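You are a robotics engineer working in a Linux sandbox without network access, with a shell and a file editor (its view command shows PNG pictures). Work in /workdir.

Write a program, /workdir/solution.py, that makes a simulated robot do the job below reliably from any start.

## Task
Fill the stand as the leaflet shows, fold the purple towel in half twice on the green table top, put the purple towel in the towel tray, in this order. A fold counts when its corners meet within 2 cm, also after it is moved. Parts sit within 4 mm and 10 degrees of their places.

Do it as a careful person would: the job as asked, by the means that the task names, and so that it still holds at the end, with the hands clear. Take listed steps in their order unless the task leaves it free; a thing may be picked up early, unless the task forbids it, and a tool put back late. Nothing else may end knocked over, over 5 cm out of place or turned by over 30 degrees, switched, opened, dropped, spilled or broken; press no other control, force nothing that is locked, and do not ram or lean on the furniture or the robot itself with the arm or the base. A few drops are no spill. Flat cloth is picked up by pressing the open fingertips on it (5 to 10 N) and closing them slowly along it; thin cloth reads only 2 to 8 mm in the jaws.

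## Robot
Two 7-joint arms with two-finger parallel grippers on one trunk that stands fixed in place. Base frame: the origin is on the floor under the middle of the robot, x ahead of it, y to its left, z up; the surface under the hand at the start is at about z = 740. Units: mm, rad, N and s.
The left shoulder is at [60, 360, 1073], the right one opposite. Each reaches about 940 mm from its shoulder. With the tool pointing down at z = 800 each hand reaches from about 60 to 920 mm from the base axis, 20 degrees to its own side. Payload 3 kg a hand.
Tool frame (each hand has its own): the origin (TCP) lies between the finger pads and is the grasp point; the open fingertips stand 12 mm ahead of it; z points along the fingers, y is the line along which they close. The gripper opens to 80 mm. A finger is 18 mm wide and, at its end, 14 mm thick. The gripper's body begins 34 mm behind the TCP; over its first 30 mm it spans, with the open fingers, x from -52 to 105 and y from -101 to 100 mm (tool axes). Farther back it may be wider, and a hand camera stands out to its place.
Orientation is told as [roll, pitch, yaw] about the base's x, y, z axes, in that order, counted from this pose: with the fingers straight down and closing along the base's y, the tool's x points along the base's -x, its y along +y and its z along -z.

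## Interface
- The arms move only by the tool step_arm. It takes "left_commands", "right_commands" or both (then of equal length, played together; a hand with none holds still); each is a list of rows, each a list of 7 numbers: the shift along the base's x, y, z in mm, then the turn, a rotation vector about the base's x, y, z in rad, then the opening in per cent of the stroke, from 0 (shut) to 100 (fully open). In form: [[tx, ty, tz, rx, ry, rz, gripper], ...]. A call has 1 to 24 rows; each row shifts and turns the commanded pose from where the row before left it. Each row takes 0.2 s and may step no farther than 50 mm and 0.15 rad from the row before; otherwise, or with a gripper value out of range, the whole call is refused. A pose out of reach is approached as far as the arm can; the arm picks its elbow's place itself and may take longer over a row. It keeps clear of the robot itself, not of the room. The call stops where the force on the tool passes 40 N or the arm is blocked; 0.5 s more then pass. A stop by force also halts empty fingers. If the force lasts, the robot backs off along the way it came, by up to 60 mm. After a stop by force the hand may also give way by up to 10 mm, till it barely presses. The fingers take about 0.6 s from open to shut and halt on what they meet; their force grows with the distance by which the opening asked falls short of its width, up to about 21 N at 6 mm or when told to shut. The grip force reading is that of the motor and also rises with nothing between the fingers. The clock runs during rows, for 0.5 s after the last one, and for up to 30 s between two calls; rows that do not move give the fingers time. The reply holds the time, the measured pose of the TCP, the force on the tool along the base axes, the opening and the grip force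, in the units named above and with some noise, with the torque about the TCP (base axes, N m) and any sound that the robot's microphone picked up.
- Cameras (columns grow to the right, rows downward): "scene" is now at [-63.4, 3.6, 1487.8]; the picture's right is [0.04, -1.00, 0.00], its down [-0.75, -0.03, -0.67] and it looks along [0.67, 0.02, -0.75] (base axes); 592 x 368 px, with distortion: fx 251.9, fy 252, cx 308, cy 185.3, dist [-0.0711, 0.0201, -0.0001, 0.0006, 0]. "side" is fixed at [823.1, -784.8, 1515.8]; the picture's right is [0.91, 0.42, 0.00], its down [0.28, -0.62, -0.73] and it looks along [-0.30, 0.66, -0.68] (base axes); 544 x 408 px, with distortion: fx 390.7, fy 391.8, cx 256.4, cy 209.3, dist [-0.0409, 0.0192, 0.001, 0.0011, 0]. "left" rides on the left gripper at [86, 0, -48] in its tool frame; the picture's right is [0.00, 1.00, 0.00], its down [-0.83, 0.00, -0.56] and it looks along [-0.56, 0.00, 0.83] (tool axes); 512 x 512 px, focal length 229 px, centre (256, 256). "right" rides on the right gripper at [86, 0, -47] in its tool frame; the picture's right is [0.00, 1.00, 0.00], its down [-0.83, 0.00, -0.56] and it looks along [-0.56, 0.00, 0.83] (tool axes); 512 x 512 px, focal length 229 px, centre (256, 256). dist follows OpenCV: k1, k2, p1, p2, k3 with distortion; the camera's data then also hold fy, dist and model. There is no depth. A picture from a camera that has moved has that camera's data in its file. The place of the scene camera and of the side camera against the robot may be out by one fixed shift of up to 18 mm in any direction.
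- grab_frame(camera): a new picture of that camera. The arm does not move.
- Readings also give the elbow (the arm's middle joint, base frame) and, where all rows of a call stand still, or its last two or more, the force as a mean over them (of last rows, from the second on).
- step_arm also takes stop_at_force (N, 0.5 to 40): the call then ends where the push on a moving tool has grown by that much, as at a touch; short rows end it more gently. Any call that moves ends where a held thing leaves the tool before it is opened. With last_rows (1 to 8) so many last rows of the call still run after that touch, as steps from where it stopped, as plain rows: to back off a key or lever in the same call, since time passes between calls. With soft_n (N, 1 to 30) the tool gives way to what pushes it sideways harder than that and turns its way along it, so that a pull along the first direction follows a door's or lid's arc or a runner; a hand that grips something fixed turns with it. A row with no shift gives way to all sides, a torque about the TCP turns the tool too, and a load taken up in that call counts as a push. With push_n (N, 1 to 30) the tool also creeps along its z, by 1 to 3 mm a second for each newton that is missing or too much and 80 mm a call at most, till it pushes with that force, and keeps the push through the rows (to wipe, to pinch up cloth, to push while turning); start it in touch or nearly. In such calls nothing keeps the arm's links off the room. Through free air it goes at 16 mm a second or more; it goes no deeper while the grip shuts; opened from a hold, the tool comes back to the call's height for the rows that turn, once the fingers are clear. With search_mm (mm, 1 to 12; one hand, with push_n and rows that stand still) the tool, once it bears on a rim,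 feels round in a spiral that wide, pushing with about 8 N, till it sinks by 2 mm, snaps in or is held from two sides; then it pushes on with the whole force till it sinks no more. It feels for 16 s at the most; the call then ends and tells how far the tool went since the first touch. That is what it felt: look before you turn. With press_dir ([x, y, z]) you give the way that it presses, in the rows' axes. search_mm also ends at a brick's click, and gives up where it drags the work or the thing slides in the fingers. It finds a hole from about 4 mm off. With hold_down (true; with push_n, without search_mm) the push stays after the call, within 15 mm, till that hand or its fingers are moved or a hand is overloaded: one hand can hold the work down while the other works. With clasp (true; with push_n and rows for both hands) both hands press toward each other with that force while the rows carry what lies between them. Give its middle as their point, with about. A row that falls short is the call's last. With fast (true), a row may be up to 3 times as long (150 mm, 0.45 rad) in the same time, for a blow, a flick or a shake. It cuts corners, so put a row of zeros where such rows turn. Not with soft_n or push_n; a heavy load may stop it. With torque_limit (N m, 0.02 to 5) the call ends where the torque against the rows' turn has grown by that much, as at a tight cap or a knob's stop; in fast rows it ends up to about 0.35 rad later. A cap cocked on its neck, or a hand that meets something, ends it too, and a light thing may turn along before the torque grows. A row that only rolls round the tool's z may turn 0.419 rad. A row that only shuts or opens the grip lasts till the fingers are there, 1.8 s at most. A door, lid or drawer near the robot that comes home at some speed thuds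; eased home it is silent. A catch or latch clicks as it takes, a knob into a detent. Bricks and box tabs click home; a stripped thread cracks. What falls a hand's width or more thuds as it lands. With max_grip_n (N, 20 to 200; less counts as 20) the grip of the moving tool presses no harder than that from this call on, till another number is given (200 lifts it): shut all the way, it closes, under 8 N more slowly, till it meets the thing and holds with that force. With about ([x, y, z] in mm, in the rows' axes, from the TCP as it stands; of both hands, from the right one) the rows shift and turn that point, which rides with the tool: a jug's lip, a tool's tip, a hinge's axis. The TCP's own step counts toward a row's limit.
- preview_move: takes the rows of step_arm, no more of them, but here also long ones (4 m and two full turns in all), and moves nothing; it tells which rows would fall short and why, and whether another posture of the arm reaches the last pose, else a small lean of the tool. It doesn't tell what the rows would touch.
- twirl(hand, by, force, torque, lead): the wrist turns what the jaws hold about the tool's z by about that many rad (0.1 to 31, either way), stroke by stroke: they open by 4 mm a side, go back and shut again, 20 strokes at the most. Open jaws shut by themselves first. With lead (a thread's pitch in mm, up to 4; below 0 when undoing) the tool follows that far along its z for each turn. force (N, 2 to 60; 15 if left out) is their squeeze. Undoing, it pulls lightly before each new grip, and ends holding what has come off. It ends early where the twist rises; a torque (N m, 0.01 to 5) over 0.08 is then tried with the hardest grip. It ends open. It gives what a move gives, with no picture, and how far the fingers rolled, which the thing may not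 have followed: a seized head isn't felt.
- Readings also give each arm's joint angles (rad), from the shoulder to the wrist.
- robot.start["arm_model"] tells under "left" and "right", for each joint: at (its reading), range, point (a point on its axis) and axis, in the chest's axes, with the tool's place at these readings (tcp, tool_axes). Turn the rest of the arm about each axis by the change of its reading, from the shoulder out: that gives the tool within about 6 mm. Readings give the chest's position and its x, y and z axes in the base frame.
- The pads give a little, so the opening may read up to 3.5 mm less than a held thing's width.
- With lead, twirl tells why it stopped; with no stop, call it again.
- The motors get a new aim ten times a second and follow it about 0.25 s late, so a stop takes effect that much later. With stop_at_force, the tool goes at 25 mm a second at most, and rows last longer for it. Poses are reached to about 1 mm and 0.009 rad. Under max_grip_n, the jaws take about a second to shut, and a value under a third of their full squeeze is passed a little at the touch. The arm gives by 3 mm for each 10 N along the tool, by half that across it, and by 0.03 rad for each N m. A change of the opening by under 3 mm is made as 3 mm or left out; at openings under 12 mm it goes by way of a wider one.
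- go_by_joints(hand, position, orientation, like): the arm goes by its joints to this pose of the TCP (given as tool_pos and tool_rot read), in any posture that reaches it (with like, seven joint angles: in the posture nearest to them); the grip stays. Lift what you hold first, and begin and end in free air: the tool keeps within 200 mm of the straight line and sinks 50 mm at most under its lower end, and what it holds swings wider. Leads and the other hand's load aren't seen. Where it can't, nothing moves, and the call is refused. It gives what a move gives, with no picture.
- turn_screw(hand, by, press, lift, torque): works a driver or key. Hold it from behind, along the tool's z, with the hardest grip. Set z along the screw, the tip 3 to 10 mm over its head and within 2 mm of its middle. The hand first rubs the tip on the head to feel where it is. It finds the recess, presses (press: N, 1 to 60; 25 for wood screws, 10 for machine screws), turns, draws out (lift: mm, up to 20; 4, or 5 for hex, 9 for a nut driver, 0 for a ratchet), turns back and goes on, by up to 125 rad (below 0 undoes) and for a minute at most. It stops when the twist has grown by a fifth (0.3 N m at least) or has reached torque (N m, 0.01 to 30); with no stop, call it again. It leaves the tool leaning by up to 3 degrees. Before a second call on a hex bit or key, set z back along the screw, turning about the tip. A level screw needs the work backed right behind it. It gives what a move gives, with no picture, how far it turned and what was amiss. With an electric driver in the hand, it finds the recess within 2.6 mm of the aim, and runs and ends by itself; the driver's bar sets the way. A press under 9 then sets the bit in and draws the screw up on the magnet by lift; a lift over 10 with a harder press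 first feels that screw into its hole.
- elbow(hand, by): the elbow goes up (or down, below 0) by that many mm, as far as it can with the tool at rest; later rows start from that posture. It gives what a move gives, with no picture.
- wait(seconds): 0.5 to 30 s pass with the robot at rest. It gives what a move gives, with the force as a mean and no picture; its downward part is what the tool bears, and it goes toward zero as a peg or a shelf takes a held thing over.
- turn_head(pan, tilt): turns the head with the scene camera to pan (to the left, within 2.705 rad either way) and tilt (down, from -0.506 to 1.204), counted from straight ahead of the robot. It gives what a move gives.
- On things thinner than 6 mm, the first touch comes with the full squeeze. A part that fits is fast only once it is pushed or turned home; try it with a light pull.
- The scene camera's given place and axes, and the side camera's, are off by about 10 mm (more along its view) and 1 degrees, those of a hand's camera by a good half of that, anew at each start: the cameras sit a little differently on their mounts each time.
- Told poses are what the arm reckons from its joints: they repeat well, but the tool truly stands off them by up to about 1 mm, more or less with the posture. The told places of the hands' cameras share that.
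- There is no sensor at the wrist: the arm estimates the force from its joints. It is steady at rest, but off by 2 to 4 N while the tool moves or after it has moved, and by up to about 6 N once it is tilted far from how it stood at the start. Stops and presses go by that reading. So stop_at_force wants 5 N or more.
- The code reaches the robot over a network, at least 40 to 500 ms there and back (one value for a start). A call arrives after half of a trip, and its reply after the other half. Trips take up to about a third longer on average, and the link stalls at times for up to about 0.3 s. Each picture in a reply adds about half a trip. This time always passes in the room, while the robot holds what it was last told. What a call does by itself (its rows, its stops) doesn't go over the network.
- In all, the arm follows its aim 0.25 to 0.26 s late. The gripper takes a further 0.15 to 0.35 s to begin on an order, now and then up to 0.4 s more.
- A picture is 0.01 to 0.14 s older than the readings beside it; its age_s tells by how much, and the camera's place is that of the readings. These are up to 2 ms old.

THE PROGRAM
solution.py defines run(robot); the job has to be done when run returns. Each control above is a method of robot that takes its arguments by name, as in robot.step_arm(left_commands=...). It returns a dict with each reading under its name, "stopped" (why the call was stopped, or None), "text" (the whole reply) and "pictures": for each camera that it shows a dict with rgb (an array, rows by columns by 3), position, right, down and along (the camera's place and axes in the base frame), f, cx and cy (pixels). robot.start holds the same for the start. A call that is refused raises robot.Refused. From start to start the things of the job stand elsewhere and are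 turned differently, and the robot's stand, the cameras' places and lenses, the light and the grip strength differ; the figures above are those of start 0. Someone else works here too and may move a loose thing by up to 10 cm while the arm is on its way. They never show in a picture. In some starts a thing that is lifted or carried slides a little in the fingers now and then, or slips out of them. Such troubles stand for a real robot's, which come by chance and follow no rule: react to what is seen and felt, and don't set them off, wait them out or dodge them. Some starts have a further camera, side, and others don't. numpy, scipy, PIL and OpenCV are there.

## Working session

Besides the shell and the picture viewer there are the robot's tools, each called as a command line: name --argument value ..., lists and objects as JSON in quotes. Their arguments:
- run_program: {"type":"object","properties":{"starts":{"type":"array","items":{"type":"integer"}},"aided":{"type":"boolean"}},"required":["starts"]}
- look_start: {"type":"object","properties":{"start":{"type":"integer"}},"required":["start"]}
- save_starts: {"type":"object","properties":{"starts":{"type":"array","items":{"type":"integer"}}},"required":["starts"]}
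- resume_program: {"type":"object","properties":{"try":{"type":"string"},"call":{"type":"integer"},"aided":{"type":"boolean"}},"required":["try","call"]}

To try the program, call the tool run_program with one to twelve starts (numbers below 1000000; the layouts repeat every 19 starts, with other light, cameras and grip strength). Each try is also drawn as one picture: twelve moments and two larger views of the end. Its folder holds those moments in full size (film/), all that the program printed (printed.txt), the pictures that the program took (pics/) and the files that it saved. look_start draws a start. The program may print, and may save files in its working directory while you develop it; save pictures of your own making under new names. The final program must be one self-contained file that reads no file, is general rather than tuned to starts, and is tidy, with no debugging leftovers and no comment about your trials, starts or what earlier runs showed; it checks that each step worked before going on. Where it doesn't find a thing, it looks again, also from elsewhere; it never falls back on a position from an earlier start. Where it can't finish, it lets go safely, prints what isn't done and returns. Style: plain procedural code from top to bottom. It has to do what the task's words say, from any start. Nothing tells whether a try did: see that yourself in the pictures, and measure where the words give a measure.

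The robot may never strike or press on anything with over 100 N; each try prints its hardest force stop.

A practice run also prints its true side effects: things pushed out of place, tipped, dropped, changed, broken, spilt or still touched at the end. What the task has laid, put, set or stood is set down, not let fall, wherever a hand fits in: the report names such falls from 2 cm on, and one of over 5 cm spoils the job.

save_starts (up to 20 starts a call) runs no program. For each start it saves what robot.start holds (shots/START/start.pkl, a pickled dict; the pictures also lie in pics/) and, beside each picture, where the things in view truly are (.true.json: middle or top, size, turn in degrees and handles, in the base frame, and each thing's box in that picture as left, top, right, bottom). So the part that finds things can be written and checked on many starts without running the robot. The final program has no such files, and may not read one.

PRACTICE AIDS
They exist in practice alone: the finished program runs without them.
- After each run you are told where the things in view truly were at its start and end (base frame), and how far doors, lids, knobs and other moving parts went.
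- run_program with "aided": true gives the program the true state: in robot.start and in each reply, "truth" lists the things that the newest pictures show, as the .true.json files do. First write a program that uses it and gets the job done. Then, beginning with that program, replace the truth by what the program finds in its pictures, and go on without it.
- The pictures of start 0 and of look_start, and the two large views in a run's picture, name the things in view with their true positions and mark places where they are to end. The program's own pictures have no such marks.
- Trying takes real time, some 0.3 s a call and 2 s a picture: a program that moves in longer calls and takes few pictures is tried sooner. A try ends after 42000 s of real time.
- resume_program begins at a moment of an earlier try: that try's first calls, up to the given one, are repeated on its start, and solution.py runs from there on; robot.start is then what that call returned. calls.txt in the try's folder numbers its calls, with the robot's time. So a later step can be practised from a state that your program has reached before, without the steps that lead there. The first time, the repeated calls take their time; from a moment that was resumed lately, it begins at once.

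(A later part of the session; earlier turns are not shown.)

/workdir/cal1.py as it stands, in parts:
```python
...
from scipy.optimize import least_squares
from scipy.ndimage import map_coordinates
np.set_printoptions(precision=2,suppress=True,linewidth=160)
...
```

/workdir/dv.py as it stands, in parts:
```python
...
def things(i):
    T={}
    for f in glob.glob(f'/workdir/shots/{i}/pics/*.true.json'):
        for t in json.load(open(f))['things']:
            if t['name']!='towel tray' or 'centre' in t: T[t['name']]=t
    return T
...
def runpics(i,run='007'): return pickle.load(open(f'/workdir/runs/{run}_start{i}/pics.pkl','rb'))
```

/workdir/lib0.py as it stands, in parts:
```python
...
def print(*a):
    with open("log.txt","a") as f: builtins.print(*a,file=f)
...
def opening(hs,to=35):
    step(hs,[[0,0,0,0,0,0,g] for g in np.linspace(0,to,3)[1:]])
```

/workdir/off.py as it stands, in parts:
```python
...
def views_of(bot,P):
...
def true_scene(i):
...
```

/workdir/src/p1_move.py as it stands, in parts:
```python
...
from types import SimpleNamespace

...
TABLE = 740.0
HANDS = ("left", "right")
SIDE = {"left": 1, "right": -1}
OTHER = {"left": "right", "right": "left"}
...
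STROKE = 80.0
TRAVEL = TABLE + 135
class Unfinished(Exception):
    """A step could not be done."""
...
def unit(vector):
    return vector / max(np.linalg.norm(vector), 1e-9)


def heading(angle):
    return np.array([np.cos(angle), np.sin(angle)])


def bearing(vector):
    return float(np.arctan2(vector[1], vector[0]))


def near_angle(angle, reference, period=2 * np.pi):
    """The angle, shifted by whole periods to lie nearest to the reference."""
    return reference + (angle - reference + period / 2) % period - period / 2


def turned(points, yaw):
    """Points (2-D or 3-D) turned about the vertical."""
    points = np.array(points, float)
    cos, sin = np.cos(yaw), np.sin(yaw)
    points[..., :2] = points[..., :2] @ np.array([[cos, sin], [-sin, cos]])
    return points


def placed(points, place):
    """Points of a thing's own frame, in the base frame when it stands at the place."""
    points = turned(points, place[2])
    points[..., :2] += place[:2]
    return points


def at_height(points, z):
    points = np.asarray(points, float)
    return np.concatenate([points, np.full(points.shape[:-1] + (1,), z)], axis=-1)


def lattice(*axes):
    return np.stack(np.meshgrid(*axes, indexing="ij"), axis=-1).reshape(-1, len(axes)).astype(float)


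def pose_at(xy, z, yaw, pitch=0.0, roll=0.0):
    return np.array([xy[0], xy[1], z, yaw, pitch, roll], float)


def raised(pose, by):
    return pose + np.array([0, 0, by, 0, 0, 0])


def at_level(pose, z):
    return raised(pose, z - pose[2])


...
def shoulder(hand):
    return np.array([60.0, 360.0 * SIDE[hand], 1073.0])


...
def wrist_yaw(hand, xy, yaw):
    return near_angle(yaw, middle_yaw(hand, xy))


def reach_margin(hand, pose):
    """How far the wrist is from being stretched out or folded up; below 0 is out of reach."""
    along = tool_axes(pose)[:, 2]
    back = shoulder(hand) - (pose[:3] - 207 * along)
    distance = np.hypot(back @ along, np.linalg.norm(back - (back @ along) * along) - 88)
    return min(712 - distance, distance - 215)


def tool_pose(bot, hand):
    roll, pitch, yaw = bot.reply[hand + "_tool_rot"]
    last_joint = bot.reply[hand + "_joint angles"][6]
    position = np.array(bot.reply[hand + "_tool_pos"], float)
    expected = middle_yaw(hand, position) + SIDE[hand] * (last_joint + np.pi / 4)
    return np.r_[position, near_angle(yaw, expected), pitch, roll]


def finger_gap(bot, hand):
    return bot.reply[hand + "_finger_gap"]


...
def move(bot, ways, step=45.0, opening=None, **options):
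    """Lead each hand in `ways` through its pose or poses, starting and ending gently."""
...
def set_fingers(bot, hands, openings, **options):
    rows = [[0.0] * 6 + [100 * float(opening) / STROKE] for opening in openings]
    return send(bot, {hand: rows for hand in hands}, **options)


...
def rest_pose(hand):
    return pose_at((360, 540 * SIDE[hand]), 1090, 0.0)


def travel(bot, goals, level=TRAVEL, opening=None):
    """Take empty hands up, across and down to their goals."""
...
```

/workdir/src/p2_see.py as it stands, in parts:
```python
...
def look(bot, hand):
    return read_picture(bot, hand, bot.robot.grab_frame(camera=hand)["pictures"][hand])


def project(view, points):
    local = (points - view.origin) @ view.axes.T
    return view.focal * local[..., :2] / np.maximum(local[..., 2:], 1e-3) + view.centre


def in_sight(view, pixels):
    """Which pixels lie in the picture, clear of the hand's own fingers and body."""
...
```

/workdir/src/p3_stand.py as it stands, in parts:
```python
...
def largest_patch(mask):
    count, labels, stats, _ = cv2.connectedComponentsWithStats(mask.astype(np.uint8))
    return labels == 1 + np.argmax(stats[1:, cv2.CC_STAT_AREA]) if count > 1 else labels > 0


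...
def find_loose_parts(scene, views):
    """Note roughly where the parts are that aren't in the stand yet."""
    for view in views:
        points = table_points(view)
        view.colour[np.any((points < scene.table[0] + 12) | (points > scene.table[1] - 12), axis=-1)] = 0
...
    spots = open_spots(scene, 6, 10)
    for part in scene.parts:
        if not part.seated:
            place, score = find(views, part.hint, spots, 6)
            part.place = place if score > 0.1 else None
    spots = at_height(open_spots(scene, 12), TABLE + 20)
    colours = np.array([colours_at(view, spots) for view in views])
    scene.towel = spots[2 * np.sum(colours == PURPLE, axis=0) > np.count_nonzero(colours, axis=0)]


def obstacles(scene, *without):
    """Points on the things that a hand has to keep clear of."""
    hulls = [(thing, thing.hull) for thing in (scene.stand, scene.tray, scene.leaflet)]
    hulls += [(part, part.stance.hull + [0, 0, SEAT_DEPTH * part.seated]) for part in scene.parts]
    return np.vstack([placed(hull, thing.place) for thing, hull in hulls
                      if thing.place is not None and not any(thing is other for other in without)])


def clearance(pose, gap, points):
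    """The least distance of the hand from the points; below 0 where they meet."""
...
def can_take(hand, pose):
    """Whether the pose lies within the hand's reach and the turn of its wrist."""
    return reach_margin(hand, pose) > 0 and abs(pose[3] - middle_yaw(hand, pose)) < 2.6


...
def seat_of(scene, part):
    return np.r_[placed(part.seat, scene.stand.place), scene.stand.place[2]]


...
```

View /workdir/v/a.png

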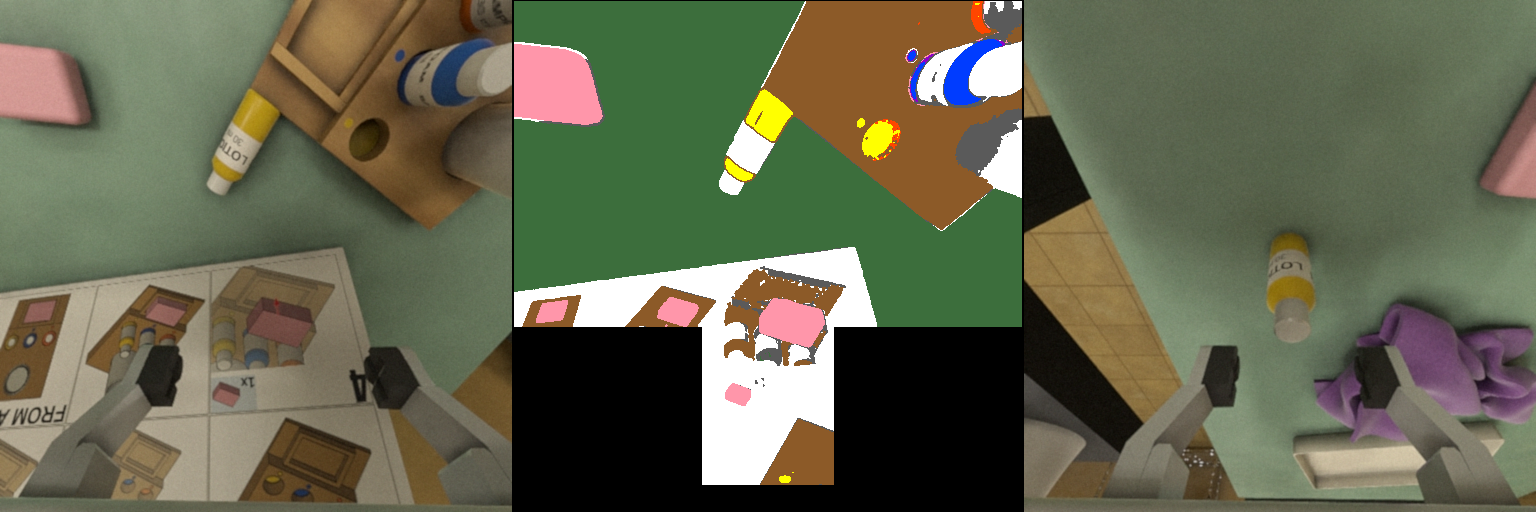

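```bash
cd /workdir; python3 - <<'EOF'
s=open('src/p3_stand.py').read()
def rep(a,b):
    global s
    assert s.count(a)==1,(s.count(a),a)
    s=s.replace(a,b)
rep('''        view.colour[np.any((points < scene.table[0] + 12) | (points > scene.table[1] - 12), axis=-1)] = 0
''','''        view.colour[np.any((points < scene.table[0] + 12) | (points > scene.table[1] - 12), axis=-1)] = 0
        for thing in (scene.leaflet, scene.tray):
            hull = placed(thing.hull, thing.place)
            pixels = project(view, hull[(hull - view.origin) @ view.axes[2] > 50])
            if len(pixels):
                cv2.fillConvexPoly(view.colour, cv2.convexHull(pixels.astype(np.int32)), 0)
''')
open('src/p3_stand.py','w').write(s)
EOF
cat > src/p4_spread.py <<'EOF'
# ---------------------------------------------------------------- seeing the towel

TOWEL_LENGTH, TOWEL_WIDTH = 430.0, 265.0
CELL = 2.0
SPACING = 3.0


def purple_map(views, cells, z):
    """Which cells show purple at this height in all views that see them, and which are seen."""
    purple = np.full(cells.shape[:2], np.inf)
    for view in views:
        pixels = project(view, at_height(cells, z)).astype(np.float32)
        tint = cv2.remap(view.tone[..., :2].min(axis=2).astype(np.float32), pixels, None, cv2.INTER_LINEAR)
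        purple = np.where(in_sight(view, pixels), np.minimum(purple, tint), purple)
    return np.isfinite(purple) & (purple > 0.24), np.isfinite(purple)


def even_outline(points):
    """A closed line as evenly spaced points, counterclockwise."""
    points = gaussian_filter1d(points, 1.0, axis=0, mode="wrap")
    points = points if cv2.contourArea(points.astype(np.float32), True) > 0 else points[::-1]
    points = np.vstack([points, points[:1]])
    lengths = np.r_[0, np.cumsum(np.linalg.norm(np.diff(points, axis=0), axis=1))]
    marks = np.arange(0, lengths[-1], SPACING)
    return np.c_[np.interp(marks, lengths, points[:, 0]), np.interp(marks, lengths, points[:, 1])]


def fit_line(points):
    """A point of the best line, its direction from the first point to the last, and the scatter."""
    middle = points.mean(axis=0)
    _, spread, directions = np.linalg.svd(points - middle)
    return middle, directions[0] * np.sign(directions[0] @ (points[-1] - points[0])), spread[1] / np.sqrt(len(points))


def outline_corners(outline, cloth):
    """The points where the outline juts out, each with a spot to pinch and how far it is from a flat corner."""
    back, ahead = np.roll(outline, 12, axis=0) - outline, np.roll(outline, -12, axis=0) - outline
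    angles = (np.arctan2(back[:, 1], back[:, 0]) - np.arctan2(ahead[:, 1], ahead[:, 0])) % (2 * np.pi)
    corners = []
    for index in np.flatnonzero((angles == minimum_filter1d(angles, 21, mode="wrap")) & (angles < 2.3)):
        legs = [fit_line(np.take(outline, index + way * np.arange(3, 22), axis=0, mode="wrap")) for way in (1, -1)]
        near = cloth[np.linalg.norm(cloth - outline[index], axis=1) < 46]
        flaw = abs(legs[0][1] @ legs[1][1]) / 0.3 + max(legs[0][2], legs[1][2]) / 4
        corners.append(SimpleNamespace(index=index, tip=outline[index], spot=near.mean(axis=0), flaw=flaw,
                                       angle=angles[index]))
    return corners


def towel_shape(scene, views, z=TABLE + 4):
    """What the views show of the towel from above; None where they show none."""
    (x0, y0), (x1, y1) = scene.table
    xs, ys = np.arange(x0 - 40, x1, CELL), np.arange(y0, y1, CELL)
    cells = lattice(xs, ys).reshape(len(xs), len(ys), 2)
    purple, seen = purple_map(views, cells, z)
    patch = binary_fill_holes(largest_patch(purple))
    if patch.sum() * CELL ** 2 < 5000:
        return None
    fine = cv2.resize(patch.astype(np.uint8) * 255, None, fx=4, fy=4, interpolation=cv2.INTER_LINEAR) > 127
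    border = max(cv2.findContours(fine.astype(np.uint8), cv2.RETR_EXTERNAL, cv2.CHAIN_APPROX_NONE)[0], key=len)
    outline = even_outline(cells[0, 0] + CELL * (border[::4, 0, ::-1] - 1.5) / 4)
    cloth = cells[patch]
    return SimpleNamespace(outline=outline, cloth=cloth, middle=cloth.mean(axis=0), area=len(cloth) * CELL ** 2,
                           corners=outline_corners(outline, cloth), whole=seen[binary_dilation(patch)].all())


def within_reach(hand, pose):
    """The pose, drawn toward the shoulder as far as the arm needs."""
    while reach_margin(hand, pose) < 10 and np.linalg.norm(pose[:2] - shoulder(hand)[:2]) > 400:
        pose = np.r_[pose[:2] + 15 * unit(shoulder(hand)[:2] - pose[:2]), pose[2:]]
    return pose


def see_towel(bot, scene):
    """Look at the towel from above with both hands."""
    views = []
    for shift in (0, 0, -120, 120):
        middle = scene.towel[:, :2].mean(axis=0) if len(scene.towel) else np.array([520.0, -50.0])
        spots = {hand: middle + (55 + shift, 170 * SIDE[hand]) for hand in HANDS}
        travel(bot, {hand: within_reach(hand, pose_at(spots[hand], 1130, 0.0, 0.3)) for hand in HANDS}, opening=STROKE)
        views += [look(bot, hand) for hand in HANDS]
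        towel = towel_shape(scene, views)
        scene.towel = at_height(towel.cloth[::40], TABLE + 10) if towel else np.zeros((0, 3))
        if towel and towel.whole:
            return towel
    raise Unfinished("the towel was not found")


def best_rectangle(outline):
    """The rectangle that fits the outline: its place, with y along its length, and its half sizes."""
    middle, sizes, degrees = cv2.minAreaRect(outline.astype(np.float32))
    yaw = near_angle(np.radians(degrees) + (np.pi / 2 if sizes[0] > sizes[1] else 0), 0.0, np.pi)
    fit = least_squares(lambda v: np.max(np.abs(turned(outline - v[:2], -v[2])) - v[3:], axis=1),
                        [*middle, yaw, min(sizes) / 2, max(sizes) / 2], loss="soft_l1", x_scale=[1, 1, 0.01, 1, 1])
    return fit.x[:3], fit.x[3:]


def rectangle_miss(outline, place, half):
    """How far the outline and the rectangle lie from each other at the worst."""
    local = turned(outline - place[:2], -place[2])
    at_corners = np.linalg.norm(local - lattice([-1, 1], [-1, 1])[:, None] * half, axis=2).min(axis=1)
    return max(np.abs(np.max(np.abs(local) - half, axis=1)).max(), at_corners.max())


def lies_flat(towel):
    place, half = best_rectangle(towel.outline)
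    return np.abs(2 * half - (TOWEL_WIDTH, TOWEL_LENGTH)).max() < 15 and rectangle_miss(towel.outline, place, half) < 14


# ---------------------------------------------------------------- spreading the towel

TOUCH = TABLE + 15
PINCH_GAP = 32.0
INSET = 20.0


def holding(bot):
    """The hands that have cloth between their shut fingers."""
    return [hand for hand in HANDS if not bot.opening[hand] and finger_gap(bot, hand) > 1.2]


def pinch(bot, poses, gap=PINCH_GAP, push=7):
    """Press the open fingertips on the cloth and close them along it."""
    if not travel(bot, {hand: at_level(pose, TABLE + 80) for hand, pose in poses.items()}, opening=gap):
        return False
    move(bot, {hand: raised(pose, 8) for hand, pose in poses.items()}, step=20)
    set_fingers(bot, poses, [gap] * 3, push_n=push)
    set_fingers(bot, poses, [*np.linspace(gap, 0, int(np.ceil(gap / 5.5)) + 1)[1:], 0], push_n=push)
    return len(holding(bot)) == len(poses)


def release(bot, hands, gap=PINCH_GAP):
    """Open the fingers where they are and lift them off the cloth."""
    set_fingers(bot, hands, [gap / 2, gap])
    poses = {hand: tool_pose(bot, hand) for hand in hands}
    move(bot, {hand: raised(pose, 20) for hand, pose in poses.items()}, step=10)
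    move(bot, {hand: at_level(pose, max(pose[2] + 20, TRAVEL)) for hand, pose in poses.items()})


def edge_poses(mat, across, span, z):
    """Both hands on a line along the mat, closing across it, with their cameras outward."""
    return {hand: pose_at(placed((across, SIDE[hand] * span / 2), mat), z, mat[2] - SIDE[hand] * np.pi / 2)
            for hand in HANDS}


def hands_fit(poses, points, room=8, gap=PINCH_GAP):
    return all(can_take(hand, pose) and clearance(pose, gap, points) > room for hand, pose in poses.items())


def choose_mat(scene, length):
    """The place on the table at which a towel of this length is best laid out, with y along it."""
    points, tall = obstacles(scene), obstacles(scene, scene.tray)
    plan_view = np.unique(np.round(points[:, :2] / 12), axis=0) * 12
    half = np.array([TOWEL_WIDTH, length]) / 2
    options = []
    for yaw in np.radians(np.arange(-40, 41, 10)):
        spots = lattice(np.arange(scene.table[0, 0] + 120, 760, 15), np.arange(-200, 201, 15))
        beyond = np.abs(turned(plan_view, -yaw) - turned(spots, -yaw)[:, None]) - half
        room = np.minimum(beyond.max(axis=2).min(axis=1), spots[:, 0] - scene.table[0, 0] - np.abs(heading(yaw)) @ half)
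        worth = np.minimum(room, 30) - 30 * abs(yaw) - 0.04 * np.linalg.norm(spots - (560, -20), axis=1)
        options += [(value, np.r_[spot, yaw]) for value, spot in zip(worth, spots)]
    for _, mat in sorted(options, key=lambda option: -option[0])[:1500]:
        if all(hands_fit(edge_poses(mat, way * across, length - 2 * INSET, z), tall, 15)
               for way in (1, -1) for across, z in ((half[0] - INSET, TOUCH), (half[0] + 40, TABLE + TOWEL_WIDTH))):
            return mat
    raise Unfinished("there is no room to spread the towel")


def stretch(bot, mat, across, z, longest):
    """Draw the hands apart until the cloth between them is taut; returns their distance."""
    def span():
        return np.linalg.norm(tool_pose(bot, "left")[:2] - tool_pose(bot, "right")[:2])

    if span() < longest and not move(bot, edge_poses(mat, across, longest, z), step=2.5, stop_at_force=6):
        move(bot, edge_poses(mat, across, span() - 8, z))
    return span()


def lay_by_edge(bot, scene, longest):
    """Hang the towel between both hands and lay it down by drawing it over the table."""
    poses = {hand: tool_pose(bot, hand) for hand in HANDS}
    middle, chord = (poses["left"] + poses["right"])[:2] / 2, (poses["left"] - poses["right"])[:2]
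    lead = np.sign((middle - scene.towel[:, :2].mean(axis=0)) @ heading(bearing(chord) - np.pi / 2))
    mat, top = choose_mat(scene, longest + 2 * INSET), TABLE + TOWEL_WIDTH + 15
    start, end = -lead * (TOWEL_WIDTH / 2 + 40), lead * (TOWEL_WIDTH / 2 - INSET)
    hung = edge_poses(mat, start, min(np.linalg.norm(chord), longest) - 10, top)
    if not move(bot, {hand: [raised(poses[hand], 40), (at_level(poses[hand], top + 100) + hung[hand]) / 2
                             - [0, 0, 50, 0, 0, 0], hung[hand]] for hand in HANDS}, step=30):
        return False
    span = stretch(bot, mat, start, top, longest)
    if len(holding(bot)) < 2:
        return False
    way = [(start + lead * 110, top - 70), (end - lead * 25, TOUCH + 25), (end, TOUCH + 3)]
    return move(bot, {hand: [edge_poses(mat, across, span, z)[hand] for across, z in way] for hand in HANDS}, step=22)


def lay_by_tip(bot, scene, hand):
    """Hang the towel from one hand and lay it lengthwise, away from that hand's side."""
    mat, now = choose_mat(scene, TOWEL_LENGTH + 40), tool_pose(bot, hand)
    yaw = near_angle(mat[2], now[3], np.pi)
    way = [within_reach(hand, pose_at(placed((0, SIDE[hand] * along), mat), TABLE + height, yaw))
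           for along, height in ((170, 480), (190, 480), (80, 380), (-200, 50), (-215, 25))]
    move(bot, {hand: [raised(now, 60), within_reach(hand, at_level(now, TABLE + 330)), *way]}, step=30)


def pinch_poses(scene, corners, closing):
    """Poses to pinch at each hand's corner, closing in about this direction; None where they don't fit."""
    points, poses = obstacles(scene), {}
    for hand, corner in corners.items():
        turns = (0, 0.3, -0.3, 0.6, -0.6) + (np.pi, np.pi + 0.4, np.pi - 0.4) * (len(corners) == 1)
        tries = [pose_at(corner.spot, TOUCH, wrist_yaw(hand, corner.spot, closing - SIDE[hand] * np.pi / 2 + turn))
                 for turn in turns]
        poses[hand] = next((pose for pose in tries if hands_fit({hand: pose}, points, 3)), None)
    return None if any(pose is None for pose in poses.values()) else poses


def pair_worth(towel, first, second):
    """How much two corners look like the ends of a long edge, and how far they may be drawn apart."""
    chord = second.tip - first.tip
    distance, flaws = np.linalg.norm(chord), sorted([first.flaw, second.flaw])
    aside = (towel.outline - first.tip) @ heading(bearing(chord) + np.pi / 2)
    bulge = min(aside.max(), -aside.min())
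    if -50 < distance - TOWEL_LENGTH < 18 and bulge < 45 and flaws[0] < 1.3:
        return 10 - flaws[0] - min(flaws[1], 2.5) - bulge / 30, TOWEL_LENGTH - 25
    return distance / 100, np.hypot(TOWEL_LENGTH, TOWEL_WIDTH) - 50


def plan_pairs(scene, towel):
    """Pairs of corners for the two hands, the best first: (poses, how far apart they may be drawn)."""
    plans = []
    for right, left in permutations(towel.corners, 2):
        chord = left.spot - right.spot
        if chord[1] > 170 and np.linalg.norm(chord) > 250:
            poses = pinch_poses(scene, {"left": left, "right": right}, bearing(chord) - np.pi / 2)
            plans += [(*pair_worth(towel, right, left), poses)] if poses else []
    return [(poses, longest) for _, longest, poses in sorted(plans, key=lambda plan: -plan[0])]


def plan_tip(scene, towel):
    """The pose for one hand at the corner that juts out most."""
    for corner in sorted(towel.corners, key=lambda c: 60 * c.angle - np.linalg.norm(c.tip - towel.middle)):
        for hand in ("right", "left"):
            poses = pinch_poses(scene, {hand: corner}, bearing(corner.tip - corner.spot) + np.pi / 2)
            if poses:
                return poses
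    raise Unfinished("no corner of the towel is in reach")


def spread_towel(bot, scene):
    """Lift and lay the towel by its corners until it lies flat."""
    best_area, idle = 0.0, 0
    for _ in range(12):
        towel = see_towel(bot, scene)
        if lies_flat(towel):
            return towel
        idle = 0 if towel.area > 1.08 * best_area else idle + 1
        best_area = max(best_area, towel.area)
        pairs = plan_pairs(scene, towel) if idle < 3 else []
        if pairs:
            poses, longest = pairs[min(idle // 2, len(pairs) - 1)]
            laid = pinch(bot, poses) and lay_by_edge(bot, scene, longest)
        else:
            poses, laid, best_area = plan_tip(scene, towel), False, 0.0
            travel(bot, {hand: rest_pose(hand) for hand in HANDS if hand not in poses})
            pinch(bot, poses)
        if not laid and holding(bot):
            keeper = holding(bot)[0]
            if OTHER[keeper] in poses:
                release(bot, [OTHER[keeper]])
                travel(bot, {OTHER[keeper]: rest_pose(OTHER[keeper])})
            lay_by_tip(bot, scene, keeper)
        release(bot, [hand for hand in poses if not bot.opening[hand]] or list(poses))
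        scene.towel = at_height(choose_mat(scene, TOWEL_LENGTH)[None, :2], TABLE)
    raise Unfinished("the towel could not be spread")


EOF
sed -i 's/^from scipy.ndimage import map_coordinates/from scipy.ndimage import binary_dilation, binary_fill_holes, gaussian_filter1d, map_coordinates, minimum_filter1d/; s/^from types import SimpleNamespace/from itertools import permutations\nfrom types import SimpleNamespace/' src/p1_move.py
cat > t2.py <<'EOF'
from off import *
for i in range(19):
    bot,scene=true_scene(i); t0=time.time()
    for p in scene.parts: p.place,p.seated=seat_of(scene,p),True
    out=[]
    for L in (430,495):
        try:
            m=choose_mat(scene,L); pts=obstacles(scene); room=(np.abs(turned(pts[:,:2]-m[:2],-m[2]))-np.array([265,L])/2).max(axis=1).min()
            out.append(f'{m[:2]} {np.degrees(m[2]):.0f} room {room:.0f}')
        except Unfinished: out.append('NONE')
    print(i,*out,round(time.time()-t0,1),sep=' | ')
ims=[]
for i in (0,2,7,10):
    bot,scene=true_scene(i); P=runpics(i,'008'); V=views_of(bot,P[:4]); tw=towel_shape(scene,V); T=things(i)
    print(tw.area,tw.whole,[(c.tip.round().tolist(),round(c.angle,1),round(c.flaw,1)) for c in tw.corners],T['purple towel']['own_corners'])
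    for p in scene.parts: p.place,p.seated=seat_of(scene,p),True
    print(plan_pairs(scene,tw),plan_tip(scene,tw))
EOF
python3 t1.py | grep -v "cal\|shift"; python3 t2.py
```

```text
0 True 9.9
   [ 340. -800. 1084.  600.] [-1.8 -0.6] [ 3.  -0.2] [-4.   0.2] [-4.2 -1.8] [-6.8 -8.5] 217
True True [659.8 229.4  -0.6] (array([659.9, 229.5,  -0.6]), np.float64(1.0))
2 True 8.9
   [ 348. -800. 1084.  600.] [ 0.8 -3.2] [-1.  -1.5] [-1.   0.4] [ 0.8 -1.1] [-8.7 -5.6] 210
7 True 5.3
   [ 244. -792.  980.  600.] [ 2.6 -2.6] [2.  1.9] [5. 0.] [ 5.2 -0.8] [-11.5   3.4] 213
10 True 6.8
   [ 196. -696.  932.  696.] [1.2 9.2] [-1.8  0.8] [0.8 2. ] [4.  1.8] [-6.   1.9] 212
0 | [565. -20.] 0 room 51 | [535. -50.] 0 room 10 | 0.6
1 | [430. 115.] -20 room 32 | [475.  55.] 40 room -16 | 1.8
2 | [565. -20.] 0 room 80 | [565. -20.] 0 room 52 | 0.6
3 | [560. -20.] 0 room 94 | [560. -20.] 0 room 70 | 0.7
4 | [560. -20.] 0 room 75 | [560. -20.] 0 room 44 | 0.7
5 | [555. -35.] 0 room 11 | [525. -50.] 0 room -13 | 0.5
6 | [565. 160.] 0 room 42 | [550. 175.] -10 room 26 | 0.6
7 | [540. -20.] 10 room 27 | [510. -65.] 0 room -47 | 1.6
8 | [575. -50.] 0 room 58 | [530. -35.] -10 room 26 | 0.8
9 | [545. -20.] 0 room 55 | [545.  -5.] 0 room 24 | 0.7
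10 | [445. -20.] -10 room 14 | [460. -35.] 10 room -43 | 2.5
11 | [505. 100.] 20 room -7 | NONE | 3.8
12 | [505. -65.] 0 room 62 | [ 505. -110.] 0 room -14 | 0.7
13 | [480. -20.] 0 room 78 | [480. -50.] 0 room 55 | 0.8
14 | [560. -20.] 0 room 95 | [560. -20.] 0 room 63 | 0.7
15 | [530. -20.] 0 room 65 | [530. -50.] 0 room 65 | 0.7
16 | [515. -20.] 0 room 76 | [515. -20.] 0 room 72 | 0.7
17 | [515. -80.] -10 room 8 | [530. -65.] 40 room -13 | 1.6
18 | [565. -95.] 0 room 28 | [535. -95.] -10 room -16 | 0.9
29436.0 True [([527.0, -196.0], np.float64(1.8), np.float64(1.5)), ([641.0, -238.0], np.float64(2.1), np.float64(3.4)), ([771.0, -223.0], np.float64(0.9), np.float64(2.1)), ([698.0, -80.0], np.float64(2.2), np.float64(2.8)), ([581.0, -40.0], np.float64(1.6), np.float64(1.4))] [[509.0, -176.0, 743.0], [607.0, -242.0, 752.0], [782.0, -231.0, 743.0], [541.0, -181.0, 800.0]]
[] {'right': array([ 749.9, -202.7,  755. ,    2.4,    0. ,    0. ])}
26048.0 True [([529.0, -164.0], np.float64(1.8), np.float64(2.7)), ([664.0, -191.0], np.float64(1.9), np.float64(1.6)), ([761.0, -155.0], np.float64(1.2), np.float64(0.8)), ([698.0, -39.0], np.float64(1.9), np.float64(1.3)), ([559.0, -34.0], np.float64(1.2), np.float64(2.1)), ([521.0, -112.0], np.float64(2.0), np.float64(3.0))] [[521.0, -160.0, 743.0], [632.0, -199.0, 767.0], [789.0, -146.0, 743.0], [570.0, -166.0, 793.0]]
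[] {'right': array([ 736.1, -138.5,  755. ,    2.5,    0. ,    0. ])}
27624.0 True [([463.0, -190.0], np.float64(2.2), np.float64(4.2)), ([603.0, -200.0], np.float64(1.5), np.float64(1.8)), ([555.0, -54.0], np.float64(1.9), np.float64(0.5)), ([437.0, -8.0], np.float64(1.5), np.float64(1.0)), ([359.0, -155.0], np.float64(1.1), np.float64(2.6))] [[361.0, -149.0, 743.0], [448.0, -188.0, 748.0], [615.0, -205.0, 743.0], [388.0, -136.0, 803.0]]
[] {'right': array([ 385.4, -147.6,  755. ,    0.3,    0. ,    0. ])}
26144.0 True [([416.0, -103.0], np.float64(2.1), np.float64(2.3)), ([556.0, -49.0], np.float64(0.7), np.float64(4.0)), ([465.0, 57.0], np.float64(1.8), np.float64(1.4)), ([326.0, 60.0], np.float64(1.7), np.float64(0.7)), ([307.0, 16.0], np.float64(2.1), np.float64(3.4)), ([296.0, -78.0], np.float64(1.3), np.float64(1.4))] [[298.0, -80.0, 743.0], [398.0, -110.0, 767.0], [566.0, -50.0, 743.0], [342.0, -89.0, 781.0]]
[] {'right': array([532.8, -49.7, 755. ,   3.2,   0. ,   0. ])}
```

```bash
cd /workdir && ls -la . src && cat build.sh lg.sh
```

```text
.:
total 140
drwxr-xr-x  8 agent agent  4096 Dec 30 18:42 .
drwxr-xr-x 22 root  root   4096 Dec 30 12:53 ..
-rwxr-xr-x  1 agent agent   177 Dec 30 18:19 build.sh
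-rw-r--r--  1 agent agent  4265 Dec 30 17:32 cal1.py
-rw-r--r--  1 agent agent  2345 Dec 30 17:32 col.py
-rw-r--r--  1 agent agent  1392 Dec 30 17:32 dv.py
-rwxr-xr-x  1 agent agent   232 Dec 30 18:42 lg.sh
-rw-r--r--  1 agent agent  4423 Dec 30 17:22 lib0.py
-rw-r--r--  1 agent agent  1616 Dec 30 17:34 m1.py
-rw-r--r--  1 agent agent   612 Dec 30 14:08 mont.py
-rw-r--r--  1 agent agent  2032 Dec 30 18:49 off.py
drwxr-xr-x  2 agent agent  4096 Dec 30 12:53 pics
drwxr-xr-x 20 agent agent  4096 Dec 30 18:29 runs
drwxr-xr-x 21 agent agent  4096 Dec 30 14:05 shots
-rw-r--r--  1 agent agent 46575 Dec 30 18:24 solution.py
drwxr-xr-x  2 agent agent  4096 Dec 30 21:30 src
drwxr-xr-x  3 agent agent  4096 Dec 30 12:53 start0
-rw-r--r--  1 agent agent  1248 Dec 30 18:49 t1.py
-rw-r--r--  1 agent agent   901 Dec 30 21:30 t2.py
-rw-r--r--  1 agent agent   650 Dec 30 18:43 t3.py
drwxr-xr-x  2 agent agent  4096 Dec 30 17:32 v

src:
total 84
drwxr-xr-x 2 agent agent  4096 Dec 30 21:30 .
drwxr-xr-x 8 agent agent  4096 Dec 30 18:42 ..
-rw-r--r-- 1 agent agent  5052 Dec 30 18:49 dev.py
-rw-r--r-- 1 agent agent  7705 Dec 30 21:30 p1_move.py
-rw-r--r-- 1 agent agent 18417 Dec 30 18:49 p2_see.py
-rw-r--r-- 1 agent agent 18321 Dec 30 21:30 p3_stand.py
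-rw-r--r-- 1 agent agent 14240 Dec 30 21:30 p4_spread.py
-rw-r--r-- 1 agent agent   835 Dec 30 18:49 p9_run.py
#!/bin/sh
cd /workdir; cat src/p[0-9]*.py "$@" > solution.py; python3 -c "import ast;ast.parse(open('solution.py').read())" && python3 -c "import solution" && wc -l solution.py
#!/bin/sh
# lg.sh run start pattern-from [n]
f=runs/$1_start$2/log.txt
awk -v p="$3" 'index($0,p){on=1} on' $f | sed -e 's/  */ /g' -e 's/stopped in row \([0-9]*\) ([a-z ]*): /r\1 /' -e "s/'//g" | cut -c1-${5:-170} | head -${4:-60}
```

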